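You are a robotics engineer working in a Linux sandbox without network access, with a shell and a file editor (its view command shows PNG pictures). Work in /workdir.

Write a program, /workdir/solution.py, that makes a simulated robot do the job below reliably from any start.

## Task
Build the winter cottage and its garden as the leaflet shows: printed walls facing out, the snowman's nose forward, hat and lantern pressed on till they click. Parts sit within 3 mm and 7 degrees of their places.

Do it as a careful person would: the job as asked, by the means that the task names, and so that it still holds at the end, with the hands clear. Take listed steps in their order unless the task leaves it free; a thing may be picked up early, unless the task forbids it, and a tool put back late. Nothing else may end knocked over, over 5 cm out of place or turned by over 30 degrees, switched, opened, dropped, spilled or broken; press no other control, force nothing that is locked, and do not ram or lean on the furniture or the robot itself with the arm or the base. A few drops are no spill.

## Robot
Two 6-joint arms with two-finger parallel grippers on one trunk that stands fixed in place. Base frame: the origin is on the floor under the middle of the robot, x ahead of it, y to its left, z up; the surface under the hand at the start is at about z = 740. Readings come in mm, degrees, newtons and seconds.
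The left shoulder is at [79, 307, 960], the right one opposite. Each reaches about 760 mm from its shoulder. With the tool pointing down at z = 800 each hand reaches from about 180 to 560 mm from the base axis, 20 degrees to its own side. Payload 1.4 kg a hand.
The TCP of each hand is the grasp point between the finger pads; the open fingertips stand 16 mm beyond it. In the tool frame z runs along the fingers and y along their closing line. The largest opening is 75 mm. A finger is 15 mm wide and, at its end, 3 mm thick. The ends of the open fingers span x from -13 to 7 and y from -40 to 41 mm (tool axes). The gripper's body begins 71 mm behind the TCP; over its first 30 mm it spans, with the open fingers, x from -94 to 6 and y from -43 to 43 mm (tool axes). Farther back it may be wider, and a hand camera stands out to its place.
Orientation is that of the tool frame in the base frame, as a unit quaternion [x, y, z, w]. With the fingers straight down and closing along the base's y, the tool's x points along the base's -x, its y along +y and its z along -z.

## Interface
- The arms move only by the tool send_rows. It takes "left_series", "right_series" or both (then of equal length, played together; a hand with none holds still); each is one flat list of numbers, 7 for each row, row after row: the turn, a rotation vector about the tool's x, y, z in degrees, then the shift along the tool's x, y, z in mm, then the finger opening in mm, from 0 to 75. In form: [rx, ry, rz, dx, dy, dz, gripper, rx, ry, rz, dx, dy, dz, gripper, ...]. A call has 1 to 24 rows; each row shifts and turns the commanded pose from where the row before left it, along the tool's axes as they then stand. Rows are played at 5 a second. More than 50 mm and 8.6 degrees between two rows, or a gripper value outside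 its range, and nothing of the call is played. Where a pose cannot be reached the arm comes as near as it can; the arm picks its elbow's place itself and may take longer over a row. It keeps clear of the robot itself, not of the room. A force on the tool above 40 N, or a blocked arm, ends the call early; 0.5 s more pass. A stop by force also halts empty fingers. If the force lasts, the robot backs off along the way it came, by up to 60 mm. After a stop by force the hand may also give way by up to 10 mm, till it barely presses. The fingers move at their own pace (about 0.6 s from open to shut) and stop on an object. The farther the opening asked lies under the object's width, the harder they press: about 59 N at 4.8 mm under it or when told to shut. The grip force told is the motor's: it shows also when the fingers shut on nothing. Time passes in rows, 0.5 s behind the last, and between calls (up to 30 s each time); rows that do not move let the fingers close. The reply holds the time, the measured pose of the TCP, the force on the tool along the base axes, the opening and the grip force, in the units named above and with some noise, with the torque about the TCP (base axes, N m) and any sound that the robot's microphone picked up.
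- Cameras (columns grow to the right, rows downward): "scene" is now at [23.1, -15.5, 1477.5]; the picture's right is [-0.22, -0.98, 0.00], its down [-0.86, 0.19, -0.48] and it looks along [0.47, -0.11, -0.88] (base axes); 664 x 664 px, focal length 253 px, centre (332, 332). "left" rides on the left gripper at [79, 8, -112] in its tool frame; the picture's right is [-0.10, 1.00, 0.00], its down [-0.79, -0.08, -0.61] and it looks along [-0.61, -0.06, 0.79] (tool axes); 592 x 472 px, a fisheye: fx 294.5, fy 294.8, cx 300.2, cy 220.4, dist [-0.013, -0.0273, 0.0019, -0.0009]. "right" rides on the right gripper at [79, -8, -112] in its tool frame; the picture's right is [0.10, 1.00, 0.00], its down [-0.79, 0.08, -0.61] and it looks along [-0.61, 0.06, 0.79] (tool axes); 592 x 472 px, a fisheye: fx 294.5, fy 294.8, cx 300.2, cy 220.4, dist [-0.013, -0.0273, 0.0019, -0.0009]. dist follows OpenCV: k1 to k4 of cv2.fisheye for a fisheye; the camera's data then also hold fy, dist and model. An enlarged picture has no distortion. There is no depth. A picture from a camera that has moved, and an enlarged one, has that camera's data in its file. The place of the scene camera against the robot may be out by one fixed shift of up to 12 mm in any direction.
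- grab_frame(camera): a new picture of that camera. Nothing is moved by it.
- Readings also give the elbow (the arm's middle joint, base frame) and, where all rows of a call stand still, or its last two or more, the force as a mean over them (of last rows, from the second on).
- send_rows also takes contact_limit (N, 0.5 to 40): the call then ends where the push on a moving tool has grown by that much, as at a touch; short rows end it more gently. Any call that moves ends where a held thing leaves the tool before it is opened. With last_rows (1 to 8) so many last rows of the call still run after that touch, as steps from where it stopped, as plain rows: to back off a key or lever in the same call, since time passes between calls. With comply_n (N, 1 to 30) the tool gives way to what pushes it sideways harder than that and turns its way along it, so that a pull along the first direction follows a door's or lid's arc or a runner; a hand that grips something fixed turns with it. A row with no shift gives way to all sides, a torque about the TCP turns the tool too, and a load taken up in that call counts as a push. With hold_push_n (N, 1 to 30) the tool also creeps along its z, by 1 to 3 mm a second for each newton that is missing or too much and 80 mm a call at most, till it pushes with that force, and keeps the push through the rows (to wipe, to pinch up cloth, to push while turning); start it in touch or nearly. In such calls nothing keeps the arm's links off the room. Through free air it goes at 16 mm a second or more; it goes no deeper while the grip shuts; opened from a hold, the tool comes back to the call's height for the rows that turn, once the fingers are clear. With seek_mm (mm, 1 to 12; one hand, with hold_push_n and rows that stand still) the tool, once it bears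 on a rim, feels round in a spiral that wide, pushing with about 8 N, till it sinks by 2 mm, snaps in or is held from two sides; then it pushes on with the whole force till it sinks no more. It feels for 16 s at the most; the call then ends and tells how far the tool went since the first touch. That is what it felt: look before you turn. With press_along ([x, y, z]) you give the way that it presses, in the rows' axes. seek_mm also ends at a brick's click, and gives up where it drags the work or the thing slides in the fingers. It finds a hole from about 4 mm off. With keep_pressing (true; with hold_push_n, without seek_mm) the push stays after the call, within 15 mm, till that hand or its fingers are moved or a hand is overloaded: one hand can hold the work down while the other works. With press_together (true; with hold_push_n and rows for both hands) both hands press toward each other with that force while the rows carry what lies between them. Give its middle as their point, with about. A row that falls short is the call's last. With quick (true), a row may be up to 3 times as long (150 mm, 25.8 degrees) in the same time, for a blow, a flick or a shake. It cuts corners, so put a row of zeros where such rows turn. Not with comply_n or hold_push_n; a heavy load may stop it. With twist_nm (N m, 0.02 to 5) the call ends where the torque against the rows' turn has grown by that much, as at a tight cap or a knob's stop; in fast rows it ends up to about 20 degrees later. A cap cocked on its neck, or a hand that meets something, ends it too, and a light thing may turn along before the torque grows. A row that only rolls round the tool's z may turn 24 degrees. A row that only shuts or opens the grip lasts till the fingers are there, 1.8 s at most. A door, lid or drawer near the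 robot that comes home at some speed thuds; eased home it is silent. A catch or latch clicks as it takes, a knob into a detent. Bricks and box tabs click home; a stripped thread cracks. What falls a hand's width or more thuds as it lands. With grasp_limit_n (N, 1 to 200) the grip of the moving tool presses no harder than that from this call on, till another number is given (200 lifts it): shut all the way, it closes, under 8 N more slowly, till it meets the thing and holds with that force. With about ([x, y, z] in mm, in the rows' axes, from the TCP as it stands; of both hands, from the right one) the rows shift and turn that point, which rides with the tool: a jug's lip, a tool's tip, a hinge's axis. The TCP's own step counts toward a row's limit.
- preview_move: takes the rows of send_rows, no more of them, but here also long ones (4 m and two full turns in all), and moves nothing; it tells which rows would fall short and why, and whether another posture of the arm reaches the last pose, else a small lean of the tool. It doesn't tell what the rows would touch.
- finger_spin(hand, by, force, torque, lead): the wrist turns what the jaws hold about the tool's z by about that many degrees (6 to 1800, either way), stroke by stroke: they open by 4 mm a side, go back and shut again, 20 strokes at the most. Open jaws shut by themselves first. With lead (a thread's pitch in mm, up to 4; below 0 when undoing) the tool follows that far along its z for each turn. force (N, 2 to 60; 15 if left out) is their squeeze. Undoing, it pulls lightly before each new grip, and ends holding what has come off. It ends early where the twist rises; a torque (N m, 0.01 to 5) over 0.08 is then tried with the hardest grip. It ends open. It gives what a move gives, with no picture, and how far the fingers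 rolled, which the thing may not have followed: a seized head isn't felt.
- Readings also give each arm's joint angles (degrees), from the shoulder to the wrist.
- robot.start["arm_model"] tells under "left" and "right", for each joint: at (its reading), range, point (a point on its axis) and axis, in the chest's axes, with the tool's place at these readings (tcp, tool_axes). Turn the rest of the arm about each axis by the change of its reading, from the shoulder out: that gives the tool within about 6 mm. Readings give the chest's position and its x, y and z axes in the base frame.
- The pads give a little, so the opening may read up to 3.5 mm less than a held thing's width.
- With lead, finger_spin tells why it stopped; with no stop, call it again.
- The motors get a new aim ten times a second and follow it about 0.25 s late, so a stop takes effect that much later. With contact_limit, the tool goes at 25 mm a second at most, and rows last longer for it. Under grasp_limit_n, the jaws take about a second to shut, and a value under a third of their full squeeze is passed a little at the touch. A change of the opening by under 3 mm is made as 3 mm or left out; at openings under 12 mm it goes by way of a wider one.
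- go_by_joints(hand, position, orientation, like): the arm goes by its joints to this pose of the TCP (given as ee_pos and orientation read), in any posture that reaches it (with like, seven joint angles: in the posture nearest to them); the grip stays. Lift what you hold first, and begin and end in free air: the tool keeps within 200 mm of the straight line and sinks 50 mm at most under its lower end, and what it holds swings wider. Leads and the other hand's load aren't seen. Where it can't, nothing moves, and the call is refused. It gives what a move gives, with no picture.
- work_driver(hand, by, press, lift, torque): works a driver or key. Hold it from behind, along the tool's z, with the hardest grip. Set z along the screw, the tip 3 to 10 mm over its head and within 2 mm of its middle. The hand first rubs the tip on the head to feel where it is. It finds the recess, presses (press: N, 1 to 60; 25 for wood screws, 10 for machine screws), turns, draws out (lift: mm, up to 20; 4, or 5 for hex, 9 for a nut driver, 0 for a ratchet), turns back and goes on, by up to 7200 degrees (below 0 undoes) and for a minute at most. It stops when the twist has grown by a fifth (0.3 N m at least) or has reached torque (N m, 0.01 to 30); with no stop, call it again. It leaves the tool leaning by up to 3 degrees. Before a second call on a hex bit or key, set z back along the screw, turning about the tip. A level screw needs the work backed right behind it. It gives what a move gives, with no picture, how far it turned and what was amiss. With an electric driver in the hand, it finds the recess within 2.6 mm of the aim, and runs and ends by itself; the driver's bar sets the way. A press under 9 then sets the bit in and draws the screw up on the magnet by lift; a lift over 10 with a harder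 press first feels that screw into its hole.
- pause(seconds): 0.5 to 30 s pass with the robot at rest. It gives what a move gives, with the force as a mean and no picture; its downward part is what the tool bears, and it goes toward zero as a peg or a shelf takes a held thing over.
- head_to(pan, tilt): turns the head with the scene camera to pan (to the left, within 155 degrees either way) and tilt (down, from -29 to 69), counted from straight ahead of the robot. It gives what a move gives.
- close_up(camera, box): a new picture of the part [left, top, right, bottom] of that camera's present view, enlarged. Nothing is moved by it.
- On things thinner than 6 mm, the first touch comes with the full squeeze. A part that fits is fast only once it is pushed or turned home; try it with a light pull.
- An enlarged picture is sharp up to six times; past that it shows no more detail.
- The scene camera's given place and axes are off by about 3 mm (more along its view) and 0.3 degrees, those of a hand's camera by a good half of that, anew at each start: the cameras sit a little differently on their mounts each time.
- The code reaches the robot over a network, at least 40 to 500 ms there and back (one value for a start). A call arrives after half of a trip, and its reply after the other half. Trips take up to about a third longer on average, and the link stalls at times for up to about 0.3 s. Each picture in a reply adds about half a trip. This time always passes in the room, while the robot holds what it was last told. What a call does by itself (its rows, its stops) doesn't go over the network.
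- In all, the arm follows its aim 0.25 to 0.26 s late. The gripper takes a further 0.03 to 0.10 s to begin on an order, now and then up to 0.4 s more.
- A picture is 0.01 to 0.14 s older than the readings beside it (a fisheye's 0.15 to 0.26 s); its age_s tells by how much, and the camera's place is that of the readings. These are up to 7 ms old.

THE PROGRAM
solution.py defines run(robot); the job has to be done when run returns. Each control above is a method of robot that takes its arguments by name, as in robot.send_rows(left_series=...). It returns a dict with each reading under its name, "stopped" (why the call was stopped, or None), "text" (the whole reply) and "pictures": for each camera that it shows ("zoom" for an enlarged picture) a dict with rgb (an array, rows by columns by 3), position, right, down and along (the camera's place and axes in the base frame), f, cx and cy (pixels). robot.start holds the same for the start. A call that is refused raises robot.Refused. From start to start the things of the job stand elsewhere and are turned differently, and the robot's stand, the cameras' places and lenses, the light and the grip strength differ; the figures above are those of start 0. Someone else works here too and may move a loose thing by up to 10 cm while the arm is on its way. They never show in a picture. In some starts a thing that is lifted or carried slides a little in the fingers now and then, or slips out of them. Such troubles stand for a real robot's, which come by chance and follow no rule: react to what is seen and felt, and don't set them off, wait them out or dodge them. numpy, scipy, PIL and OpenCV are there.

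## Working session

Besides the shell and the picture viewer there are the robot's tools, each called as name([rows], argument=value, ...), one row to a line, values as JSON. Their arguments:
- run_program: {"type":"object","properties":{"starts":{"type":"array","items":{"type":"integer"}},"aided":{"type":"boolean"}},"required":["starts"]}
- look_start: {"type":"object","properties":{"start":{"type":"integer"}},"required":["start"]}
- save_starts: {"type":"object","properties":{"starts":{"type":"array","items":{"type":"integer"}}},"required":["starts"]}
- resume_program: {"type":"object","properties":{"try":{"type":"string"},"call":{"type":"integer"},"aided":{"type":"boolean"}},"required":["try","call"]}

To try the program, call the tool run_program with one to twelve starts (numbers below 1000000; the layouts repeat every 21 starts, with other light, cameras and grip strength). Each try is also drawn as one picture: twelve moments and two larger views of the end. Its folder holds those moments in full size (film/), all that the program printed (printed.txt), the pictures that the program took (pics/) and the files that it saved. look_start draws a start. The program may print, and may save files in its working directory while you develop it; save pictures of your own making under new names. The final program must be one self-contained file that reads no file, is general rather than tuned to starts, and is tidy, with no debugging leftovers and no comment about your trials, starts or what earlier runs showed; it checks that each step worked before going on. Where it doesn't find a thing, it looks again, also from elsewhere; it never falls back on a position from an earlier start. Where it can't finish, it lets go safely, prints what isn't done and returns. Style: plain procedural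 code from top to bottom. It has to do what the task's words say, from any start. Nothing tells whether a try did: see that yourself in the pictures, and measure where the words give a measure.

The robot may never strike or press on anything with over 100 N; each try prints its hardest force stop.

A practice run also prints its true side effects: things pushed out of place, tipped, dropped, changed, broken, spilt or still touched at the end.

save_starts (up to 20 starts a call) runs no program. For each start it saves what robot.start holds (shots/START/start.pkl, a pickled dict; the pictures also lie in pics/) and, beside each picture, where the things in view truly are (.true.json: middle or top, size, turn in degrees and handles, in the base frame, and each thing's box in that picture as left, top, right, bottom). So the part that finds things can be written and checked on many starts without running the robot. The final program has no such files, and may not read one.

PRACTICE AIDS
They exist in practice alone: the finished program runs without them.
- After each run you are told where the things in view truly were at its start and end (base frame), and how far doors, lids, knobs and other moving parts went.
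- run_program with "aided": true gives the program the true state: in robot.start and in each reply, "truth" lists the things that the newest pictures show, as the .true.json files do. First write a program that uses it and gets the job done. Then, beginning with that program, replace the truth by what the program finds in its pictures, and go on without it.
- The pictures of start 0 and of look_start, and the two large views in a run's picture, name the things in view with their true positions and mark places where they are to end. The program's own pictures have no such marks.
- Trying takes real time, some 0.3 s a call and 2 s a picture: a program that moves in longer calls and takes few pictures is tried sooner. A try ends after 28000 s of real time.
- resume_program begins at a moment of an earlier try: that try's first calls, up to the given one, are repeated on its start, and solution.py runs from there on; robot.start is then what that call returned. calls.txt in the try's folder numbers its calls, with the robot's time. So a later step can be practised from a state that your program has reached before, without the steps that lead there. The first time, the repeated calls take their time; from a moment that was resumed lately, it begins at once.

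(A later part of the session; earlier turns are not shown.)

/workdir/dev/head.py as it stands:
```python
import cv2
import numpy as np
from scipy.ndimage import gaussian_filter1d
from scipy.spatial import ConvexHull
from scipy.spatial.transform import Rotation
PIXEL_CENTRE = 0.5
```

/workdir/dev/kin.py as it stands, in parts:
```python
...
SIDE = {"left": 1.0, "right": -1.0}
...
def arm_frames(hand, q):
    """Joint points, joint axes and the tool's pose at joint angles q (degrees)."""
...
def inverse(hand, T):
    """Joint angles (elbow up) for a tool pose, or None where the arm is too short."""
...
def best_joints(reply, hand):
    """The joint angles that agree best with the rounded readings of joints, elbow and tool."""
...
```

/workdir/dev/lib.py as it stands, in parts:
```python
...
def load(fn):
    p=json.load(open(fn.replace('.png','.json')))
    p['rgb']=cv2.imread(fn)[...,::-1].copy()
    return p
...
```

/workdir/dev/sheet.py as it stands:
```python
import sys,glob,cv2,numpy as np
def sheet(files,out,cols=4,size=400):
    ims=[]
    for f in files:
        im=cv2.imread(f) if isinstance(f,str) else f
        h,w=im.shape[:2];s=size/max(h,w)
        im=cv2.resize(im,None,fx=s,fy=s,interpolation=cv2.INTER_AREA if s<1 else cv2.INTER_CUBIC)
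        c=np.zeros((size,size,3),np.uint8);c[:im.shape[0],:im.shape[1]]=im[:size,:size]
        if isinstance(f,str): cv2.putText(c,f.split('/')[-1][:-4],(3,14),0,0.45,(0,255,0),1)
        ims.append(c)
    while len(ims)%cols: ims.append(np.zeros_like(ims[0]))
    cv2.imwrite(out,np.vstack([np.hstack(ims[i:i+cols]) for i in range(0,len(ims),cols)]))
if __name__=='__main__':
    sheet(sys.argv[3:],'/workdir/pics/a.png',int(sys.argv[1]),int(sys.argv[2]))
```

```bash
cd /workdir; head -14 runs/009_start0/printed.txt | cut -c1-220; python3 dev/sheet.py 3 560 runs/009_start0/pics/*zoom.png; python3 - <<'EOF'
import sys;sys.path.insert(0,'/workdir/dev')
from lib import *
L=pickle.load(open('runs/009_start0/log.pkl','rb'))
for tag,r,c in L:
    if 'left_ee_pos' in r:
        for h in SIDE:
            q=best_joints(r,h);qc=inverse(h,c[h])
            if (h=='left')==(r['t']<25.5): print(r['t'],h,(qc-q).round(2),r[h+'_contact_force'],r[h+'_torque'])
EOF
```

```text
hover t 3.3 pos [503.7 264.8 783.6] cmd-read [-3.7 -2.8 -8.6] F [-1.8, 0.5, 2.7] w 0.0 44.0 None
press765 t 4.4 pos [503.5 264.5 772.6] cmd-read [-3.5 -2.5 -7.6] F [0.0, 0.1, 2.1] w 0.0 44.0 None
press755 t 5.4 pos [504.3 263.6 763.5] cmd-read [-4.3 -1.6 -8.5] F [-0.8, 1.5, 3.6] w 0.0 44.1 None
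press745 t 6.4 pos [504.4 264.1 762.6] cmd-read [ -4.4  -2.1 -17.6] F [-1.1, 1.1, 9.8] w 0.0 44.2 None
press735 t 7.5 pos [504.5 263.9 761.3] cmd-read [ -4.5  -1.9 -26.3] F [-5.9, 1.6, 13.9] w 0.0 44.3 None
up t 8.5 pos [504.7 263.9 764.7] cmd-read [-4.7 -1.9  0.3] F [2.7, 0.4, -1.1] w 0.0 44.0 None
push250 t 9.6 pos [504.  259.5 764.6] cmd-read [-4.  -9.5  0.4] F [-1.9, 2.2, -1.0] w 0.0 43.7 None
push240 t 10.6 pos [502.1 244.6 764.6] cmd-read [-2.1 -4.6  0.4] F [-2.2, 1.0, -0.4] w 0.0 44.1 None
push230 t 11.7 pos [501.4 238.3 765.4] cmd-read [-1.4 -8.3 -0.4] F [-6.8, 4.2, 1.6] w 0.0 44.2 None
push220 t 12.7 pos [503.1 226.9 768.3] cmd-read [-3.1 -6.9 -3.3] F [-0.8, 3.1, 1.7] w 0.0 43.7 None
push210 t 13.8 pos [502.2 215.6 769.1] cmd-read [-2.2 -5.6 -4.1] F [-4.8, 3.3, 3.2] w 0.0 44.3 None
back t 15.1 pos [501.9 261.3 765.7] cmd-read [-1.9  0.7 -0.7] F [6.3, -1.6, -1.9] w 0.0 44.1 None
up t 16.3 pos [495.8 262.5 781.3] cmd-read [ 4.2 -0.5  8.7] F [1.6, -2.2, -3.5] w 0.0 44.1 None
go stopped stopped in row 10 (left hand): the force on the tool changed by as much as was asked; the commanded pose now lies on the row's line, as far along as the tool got
2.0 left [ 0.36  0.54 -0.1  -0.69 -0.3   0.47] [-10.0, 1.7, -2.4] [0.03, -0.02, -0.08]
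3.3 left [ 0.28  1.03  0.33 -0.48 -0.2   0.37] [-1.8, 0.5, 2.7] [0.04, 0.09, -0.03]
4.4 left [ 0.25  0.8   0.54 -0.75 -0.19  0.37] [0.0, 0.1, 2.1] [0.07, 0.09, -0.04]
5.4 left [ 0.15  0.88  0.7  -0.94 -0.2   0.27] [-0.8, 1.5, 3.6] [-0.03, 0.17, -0.06]
6.4 left [ 0.2   2.21  0.87 -2.4  -0.22  0.27] [-1.1, 1.1, 9.8] [0.0, 0.27, -0.02]
7.5 left [ 0.18  3.54  1.03 -3.92 -0.21  0.27] [-5.9, 1.6, 13.9] [0.01, 0.34, -0.04]
8.5 left [ 0.19 -0.39  0.44  0.68 -0.2   0.27] [2.7, 0.4, -1.1] [0.09, -0.05, -0.02]
9.6 left [ 0.74 -0.23  0.1   0.75 -1.2   0.78] [-1.9, 2.2, -1.0] [0.02, -0.12, -0.07]
10.6 left [ 0.2  -0.03 -0.25  0.8  -1.01  0.52] [-2.2, 1.0, -0.4] [0.13, -0.11, -0.03]
11.7 left [ 0.81  0.2  -0.37  0.5  -0.55  0.67] [-6.8, 4.2, 1.6] [-0.08, -0.1, -0.14]
12.7 left [ 0.71  0.49 -0.18  0.35 -0.46  0.6 ] [-0.8, 3.1, 1.7] [-0.2, 0.07, -0.12]
13.8 left [ 0.59  0.78 -0.5   0.45 -0.3   0.52] [-4.8, 3.3, 3.2] [-0.16, 0.05, -0.13]
15.1 left [-0.17 -0.29  0.76 -0.55 -0.39 -0.43] [6.3, -1.6, -1.9] [0.02, 0.07, 0.12]
16.3 left [-0.13 -1.07 -0.23  0.15 -0.5  -0.43] [1.6, -2.2, -3.5] [0.02, -0.11, 0.1]
19.0 left [-0.24  4.84  1.   -5.12 -0.6  -0.43] [0.3, -1.0, 0.5] [-0.01, 0.06, 0.0]
20.6 left [-0.21  4.84  1.   -5.12 -0.51 -0.43] [-0.3, 0.5, 0.5] [0.03, 0.01, 0.0]
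22.1 left [-0.21  2.65  1.51 -4.64 -0.51 -0.43] [4.7, -0.8, -3.6] [0.01, -0.09, -0.03]
23.0 left [-0.13 -0.95 -0.45  0.35 -0.5  -0.23] [-2.0, -0.7, -4.3] [0.0, -0.1, 0.04]
23.9 left [-0.23 -0.96 -0.7   0.49 -0.5  -0.23] [-1.4, 0.3, -4.5] [-0.01, -0.13, -0.02]
24.7 left [-0.06  0.4   0.9  -0.64 -0.49 -0.23] [6.1, 0.2, 1.9] [0.04, 0.17, 0.08]
26.8 right [ 0.03  0.01  0.01 -0.   -0.04 -0.09] [0.5, 0.6, -0.5] [0.0, -0.01, -0.01]
28.6 right [ 0.18  0.81 -0.38 -0.97  0.29  0.2 ] [-5.6, -5.8, 0.1] [0.04, 0.03, 0.08]
29.9 right [ 0.05  0.88  0.57 -0.69  0.2  -0.01] [-0.2, -1.4, 2.3] [-0.03, 0.11, -0.01]
31.0 right [-0.25  0.81 -0.64  0.15 -0.12 -0.37] [-4.8, -2.5, 0.7] [-0.01, -0.04, -0.02]
32.0 right [-0.51  1.14 -0.76 -0.69 -0.   -0.42] [-7.2, -3.0, 2.6] [0.0, -0.18, -0.08]
33.1 right [-0.86  1.56 -0.94 -2.58  0.7  -0.43] [-8.9, -3.0, 4.5] [0.01, -0.17, -0.07]
34.1 right [-1.07  1.85 -0.98 -4.67  1.7  -0.5 ] [-11.4, -2.9, 6.1] [0.01, -0.18, -0.06]
35.1 right [ 0.36 -0.5   0.62 -0.13  0.4   0.39] [4.4, 1.9, -1.2] [0.02, 0.05, 0.06]
36.4 right [ 0.36 -0.72 -0.69  0.53  0.5   0.49] [-1.4, -2.9, -4.0] [0.12, -0.09, 0.07]
39.5 right [-0.29  0.57 -0.72  0.55  0.09 -0.7 ] [-3.1, 7.6, -6.1] [-0.09, -0.12, -0.1]
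```

View /workdir/pics/a.png

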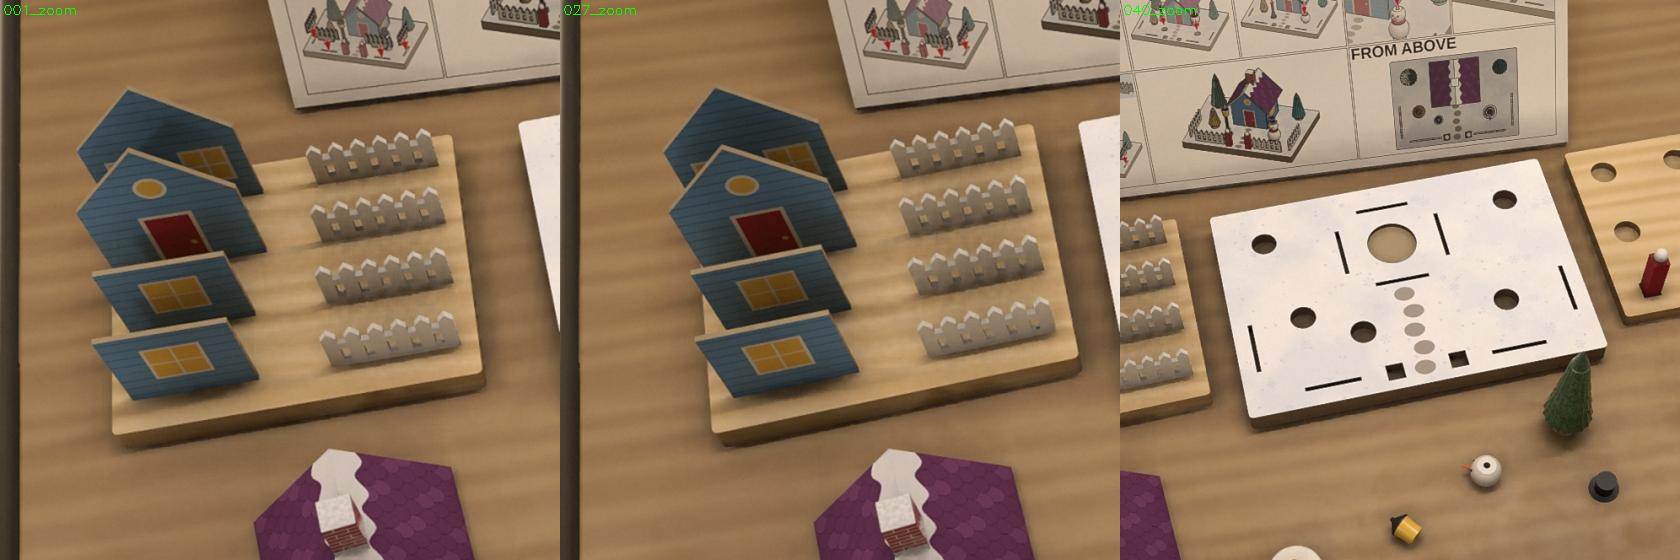

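```bash
cd /workdir
python3 - <<'EOF'
import sys;sys.path.insert(0,'/workdir/dev')
from lib import *
def data(run,skip=lambda r:False):
    L=pickle.load(open(run+'/log.pkl','rb'));E=[];Tq=[]
    for tag,r,c in L:
        if 'left_ee_pos' in r and not skip(r):
            for h in SIDE:
                q=best_joints(r,h);qc=inverse(h,c[h])
                if qc is None: continue
                P,A,T=arm_frames(h,q)
                tq=np.cross(A,T[:3,3]-P)@np.array(r[h+'_contact_force'])/1000+A@np.array(r[h+'_torque'])
                E.append(np.radians(qc-q));Tq.append(-tq)
    return np.array(E),np.array(Tq)
for run in ['runs/009_start0','runs/008_start13','runs/008_start34','runs/008_start55']:
    try: E,Tq=data(run,lambda r:run[5:8]=='009' and 18<r['t']<22.5)
    except Exception as e: print(run,e);continue
    print(run,len(E))
    for j in range(6):
        A=np.stack([E[:,j],np.ones(len(E))],1);k=np.linalg.lstsq(A,Tq[:,j],rcond=None)[0]
        print('  J%d k %.1f b %.2f res %.2f'%(j+1,k[0],k[1],(Tq[:,j]-A@k).std()),end='')
    print()
EOF
```

```text
runs/009_start0 54
  J1 k 79.0 b 0.00 res 0.21  J2 k 53.4 b -0.15 res 0.67  J3 k 76.9 b -0.12 res 0.96  J4 k 17.7 b -0.16 res 0.74  J5 k 12.7 b -0.00 res 0.13  J6 k 10.8 b 0.02 res 0.05
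runs/008_start13 182
  J1 k 49.1 b 0.04 res 0.25  J2 k -5.8 b -0.12 res 0.65  J3 k 120.7 b -0.03 res 0.96  J4 k -44.8 b -0.07 res 0.88  J5 k -1.0 b -0.00 res 0.11  J6 k 9.9 b 0.01 res 0.09
runs/008_start34 182
  J1 k 43.1 b -0.01 res 0.24  J2 k -6.5 b -0.20 res 0.65  J3 k 121.1 b -0.17 res 1.02  J4 k -59.0 b -0.22 res 0.88  J5 k -0.8 b 0.00 res 0.09  J6 k 10.1 b 0.00 res 0.09
runs/008_start55 182
  J1 k 42.8 b 0.00 res 0.29  J2 k -9.7 b -0.20 res 0.58  J3 k 103.6 b -0.16 res 1.02  J4 k -54.9 b -0.13 res 0.84  J5 k -1.5 b 0.01 res 0.10  J6 k 8.9 b 0.01 res 0.09
```

```bash
cd /tmp; ls -t *.py | head -30; grep -l sag *.py; cat /workdir/dev/e4.py
```

```text
reach.py
p3.py
p2.py
p.py
c2.py
j2.py
j.py
r.py
c.py
h.py
m.py
t.py
k.py
def run(robot):
    x=X(robot)
    x.go('left',pose(turn('z',55)@DOWN,(200,500,1000)))
    robot.head_to(pan=-10,tilt=55)
    p=x.frame('scene')
    h='right'
    P=np.array([380,-60,1000.])
    v=P+np.array([0,-80,0])-p['position'];v/=np.linalg.norm(v)
    z=np.array([0,1.,0]);z-=v*(z@v);z/=np.linalg.norm(z)
    def shot(R,w,tag):
        T=pose(R,P)
        print(tag,inverse(h,T))
        x.go(h,T,w=w); x.go(h,T,n=3)
        c=project(p,P-60*R[:,2]);hw=p['f']*0.27
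        x.zoom('scene',[c[0]-hw,c[1]-hw,c[0]+hw,c[1]+hw],tag)
    Rx=np.array([-v,np.cross(z,-v),z]).T
    Ry=np.array([np.cross(-v,z),-v,z]).T
    if abs(inverse(h,pose(Ry,P))[5])>115: Ry=Ry@turn('z',180)
    shot(Ry,75,'side')
    shot(Rx,75,'top')
    x.frame(h,'open')
    shot(Rx,0,'topshut')
    x.frame(h,'shut')
    x.zoom(h,[240,130,360,250],'shut')
    robot.head_to(pan=100,tilt=0)
    x.frame('scene')
    x.go(h,pose(DOWN,(330,-250,950)),w=75)
    rng=np.random.default_rng(0)
    B=np.array([470,-60,758.])
    for h in ['right','left']:
        k=0
        while k<14:
            P=B+[rng.uniform(-70,70),rng.uniform(-80,80),0]
            T=tool_at(h,P,rng.uniform(0,40),rng.uniform(-100,100),rng.uniform(-35,35),(20,0,rng.uniform(90,130)))
            q=inverse(h,T)
            if q is None or np.any(q<JOINT_RANGE[:,0]+6) or np.any(q>JOINT_RANGE[:,1]-6) or q[2]<35 or T[2,3]<850: continue
            q0=inverse(h,x.cmd[h]);rows=[]
            n=int(np.ceil(max(np.abs(q-q0).max()/5.5,np.linalg.norm(T[:3,3]-x.cmd[h][:3,3])/30)))
            A=x.cmd[h]
            for i in range(1,n+1):
                Q=forward(h,q0+(q-q0)*i/n);Q[2,3]+=40*np.sin(np.pi*i/n);rows+=rows_to(A,Q,75);A=Q
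            x.cmd[h]=A
            for i in range(0,len(rows),168): x.keep('go',robot.send_rows(**{h+'_series':rows[i:i+168]}))
            x.frame(h,'cal');k+=1
        U=x.cmd[h].copy();U[2,3]=950;x.go(h,U)
        x.go(h,pose(turn('z',SIDE[h]*55)@DOWN,(200,SIDE[h]*500,1000)))
        if h=='right': x.go('left',pose(DOWN,(330,150,980)))
    x.save()
```

```bash
cd /tmp; cat c2.py; echo ------; cat p.py; echo -----; cat p3.py; python3 c2.py 2>&1 | tail -22 | cut -c1-200
```

```text
import sys,time;sys.path.insert(0,'/workdir/dev')
from lib import *
B=base_shape()
TB=pose(turn('z',-90),(470,-60,758))
for st in (34,55):
  prev=None
  for tag,cam,p,r,c,fn in runpics(f'/workdir/runs/008_start{st}'):
    v=make_view(p);Tt=read_pose(r,cam)
    scr=[(hand_shape(cam,75),Tt,2)]
    fm=lambda view,T:visible_marks(B,T,view['T'][:3,3],scr)
    piv=Tt[:3,3]-180*Tt[:3,2]
    f=fit([v],fm,TB,piv,spread(6,3))
    f=fit([v],fm,f['T'],piv,spread(6,3),False)
    C=TB@inv(f['T'])@v['T']
    q=best_joints(r,cam);Tt=forward(cam,q)
    if prev is None: prev=inv(v['T'])@Tt
    Ttrue=C@prev
    print(st,'%.2f'%f['share'],Ttrue[:3,3]-Tt[:3,3],inverse(cam,Ttrue)-q,q-inverse(cam,c[cam]))
------
import sys,time;sys.path.insert(0,'/workdir/dev')
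from lib import *
B=base_shape()
TB=pose(turn('z',-87),(503,-128,758))
out={}
for tag,cam,p,r,c,fn in runpics('/workdir/runs/005_start1'):
    v=make_view(p)
    if cam!='zoom':
        Tt=read_pose(r,cam)
        scr=[(hand_shape(cam,75),Tt,2)]
        fm=lambda view,T:visible_marks(B,T,view['T'][:3,3],scr)
        piv=Tt[:3,3]-100*Tt[:3,2]
        f=fit([v],fm,TB,piv,spread(4,2))
        f=fit([v],fm,f['T'],piv,spread(4,2))
        D=TB@inv(f['T']);print(tag,f['share'],f['count'],(D@Tt-Tt)[:3,3],np.degrees(rotvec(D[:3,:3])))
    else:
        v['T']=D@v['T'];out[tag]=v
pickle.dump(out,open('/tmp/parts.pkl','wb'))
-----
import sys,time;sys.path.insert(0,'/workdir/dev')
from lib import *
B=base_shape()
TB=pose(turn('z',-90),(470,-60,758))
vs=[make_view(load(f)) for f in sorted(glob.glob('runs/004_start13/pics/*zoom.png'))]
fm=lambda view,T:visible_marks(B,T,view['T'][:3,3])
f=fit(vs,fm,TB,TB[:3,3],spread(8,[0.3,0.3,1]))
f=fit(vs,fm,f['T'],TB[:3,3],spread(8,[0.3,0.3,1]),False)
print(f['share'],f['T'],np.sqrt(np.diag(f['cov'])))
for v in vs: v['T']=TB@inv(f['T'])@v['T']
v=vs[0]
ims=[rectify(v,(518-1.5,258,758),(0,-1,0),(0,0,1),-45,45,-10,105,5),rectify(v,(558-1.5,258,758),(0,-1,0),(0,0,1),-45,45,-10,105,5),
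vcat([rectify(v,(438-1.5,258,758),(0,-1,0),(0,0,1),-45,45,-5,62,5),rectify(v,(478-1.5,154,758),(0,-1,0),(0,0,1),-40,40,-5,35,6)])]
im2=[rectify(v,(498,206,758),(0,-1,0),(1,0,0),-120,120,-100,100,2.5,20),rectify(vs[2],(498,-320,758),(0,-1,0),(1,0,0),-100,100,-100,100,2.5,20)]
cv2.imwrite('pics/a.png',vcat([hcat(ims),hcat(im2)]))
34 0.98 [-1.33  1.72  1.62] [-0.28 -1.36  2.24 -2.1  -1.1   1.62] [ 0.56  0.76  0.54  0.15 -0.08 -0.21]
34 0.98 [-0.39  0.69  2.11] [-0.43 -1.36  2.12 -2.05 -1.05  1.63] [ 0.48  0.74  0.51  0.13 -0.1  -0.21]
34 0.98 [-0.43  1.93  1.43] [-0.26 -1.22  2.03 -2.09 -1.01  1.67] [ 0.36  1.24 -0.13  0.18  0.07  0.3 ]
55 0.97 [-0.72  1.18  0.28] [-0.27 -1.09  2.07 -2.08 -0.81  1.75] [ 0.16 -0.31  0.13  0.09  0.25  0.21]
55 0.97 [-0.    0.05  0.09] [-0.44 -1.02  2.   -2.07 -0.8   1.8 ] [-0.06  0.04 -0.24  0.43 -0.14  0.51]
55 0.96 [-0.06  0.02 -0.21] [-0.48 -0.96  1.98 -2.06 -0.93  1.78] [-0.17  0.37 -0.48  0.54 -0.34  0.71]
55 0.97 [-0.05 -0.21 -0.09] [-0.48 -0.98  1.97 -2.03 -0.85  1.8 ] [-0.18  0.8  -0.75  0.64 -0.64  0.5 ]
55 0.96 [-0.34 -0.06 -0.33] [-0.49 -0.95  1.99 -2.03 -0.95  1.76] [-0.06  1.08 -0.46  0.48 -0.54  0.71]
55 0.96 [-1.16  2.19 -0.1 ] [-0.17 -0.97  1.94 -2.02 -0.92  1.75] [ 0.09  0.64  0.16  0.12 -0.03  0.3 ]
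55 0.96 [-1.12  1.98 -0.19] [-0.16 -0.97  1.96 -2.03 -0.8   1.77] [ 0.46  0.23  0.55 -0.27  0.25 -0.09]
55 0.96 [-0.8   1.07 -0.39] [-0.29 -0.95  1.96 -2.02 -0.82  1.77] [ 0.28 -0.2   0.91 -0.49  0.38 -0.4 ]
55 0.97 [-1.    1.85  0.08] [-0.13 -1.02  1.97 -2.03 -0.68  1.76] [ 0.2  -0.52  1.05 -0.66  0.27 -0.5 ]
55 0.96 [-0.72  1.86  0.35] [-0.15 -1.07  2.   -2.08 -0.69  1.78] [ 0.43 -0.69  0.54 -0.17  0.56 -0.59]
55 0.97 [ 0.19 -0.35  0.45] [-0.52 -1.04  1.98 -2.03 -0.9   1.77] [ 0.12 -0.06 -0.05  0.13  0.21 -0.11]
55 0.96 [ 0.15 -0.46  0.27] [-0.49 -1.02  1.97 -2.03 -0.82  1.67] [ 0.1  -0.07 -0.05  0.14  0.11 -0.01]
55 0.96 [-0.76  2.23 -0.25] [-0.13 -0.94  1.92 -2.02 -0.79  1.77] [ 0.38  0.88 -0.04 -0.59 -0.27  0.6 ]
55 0.97 [-0.13 -0.42 -0.08] [-0.51 -1.    2.01 -2.03 -0.86  1.75] [-0.37 -0.52 -0.38 -0.22  0.04  0.12]
55 0.96 [ 0.35 -0.44 -0.03] [-0.51 -0.98  1.98 -2.1  -0.81  1.73] [-0.38 -0.54 -0.27 -0.1  -0.06  0.12]
55 0.97 [ 0.23 -0.66 -0.07] [-0.5  -1.    2.01 -2.07 -0.75  1.66] [-0.15 -0.05  0.16 -0.42  0.51 -0.4 ]
55 0.97 [-0.6   1.46 -0.26] [-0.28 -0.93  1.92 -2.   -0.92  1.71] [ 0.41  0.69  0.32  0.47 -0.01 -0.31]
55 0.97 [-0.74  1.83 -0.1 ] [-0.19 -0.98  1.96 -2.03 -0.81  1.74] [ 0.31  0.72  0.26  0.49 -0.11 -0.31]
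55 0.95 [-0.87  1.68 -0.71] [-0.21 -0.93  2.   -2.08 -0.82  1.76] [ 0.4   1.06 -0.27  0.45  0.05  0.1 ]
```

```bash
cd /workdir; cat dev/e2.py; cat dev/ortho.py; cat dev/head.py dev/kin.py dev/base_exp.py dev/e2.py > solution.py
```

```text
def run(robot):
    cmd={h:read_pose(robot.start,h) for h in SIDE}
    tg={h:pose(turn('z',SIDE[h]*55)@DOWN,(200,SIDE[h]*500,1000)) for h in SIDE}
    robot.send_rows(**{h+'_series':rows_to(cmd[h],tg[h],75,14) for h in SIDE})
    robot.head_to(pan=0,tilt=60)
    r=robot.grab_frame(camera='scene')
    p=r['pictures']['scene']
    log=[r]
    for X in [(580,260,750),(580,-60,750),(580,-380,750),(310,260,750),(310,-60,750),(310,-380,750)]:
        c=proj(p,X); hw=p['f']*0.25
        r=robot.close_up(camera='scene',box=[int(c[0]-hw),int(c[1]-hw),int(c[0]+hw),int(c[1]+hw)])
        log.append(r)
    for r in log:
        for q in r['pictures'].values(): q.pop('rgb')
    pickle.dump(log,open('log.pkl','wb'))
import json,numpy as np,cv2,glob,sys
def load(fn):
    p=json.load(open(fn.replace('.png','.json')))
    p={k:(np.array(v) if isinstance(v,list) else v) for k,v in p.items()}
    p['rgb']=cv2.imread(fn)[...,::-1].copy()
    return p
def proj(p,X):
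    d=np.array(X,float)-p['position']
    z=d@p['along']
    return np.stack([p['cx']+p['f']*(d@p['right'])/z,p['cy']+p.get('fy',p['f'])*(d@p['down'])/z],-1)
def ortho(pics,x0,x1,y0,y1,z,s):
    xs=np.arange(x1,x0,-1/s);ys=np.arange(y1,y0,-1/s)
    X=np.stack(list(np.meshgrid(xs,ys,indexing='ij'))+[np.full((len(xs),len(ys)),z)],-1)
    out=np.zeros(X.shape,np.uint8)
    for p in pics:
        uv=proj(p,X).astype(np.float32)
        h,w=p['rgb'].shape[:2]
        m=(uv[...,0]>1)&(uv[...,0]<w-2)&(uv[...,1]>1)&(uv[...,1]<h-2)
        out[m]=cv2.remap(p['rgb'],uv[...,0],uv[...,1],cv2.INTER_CUBIC)[m]
    return out
```

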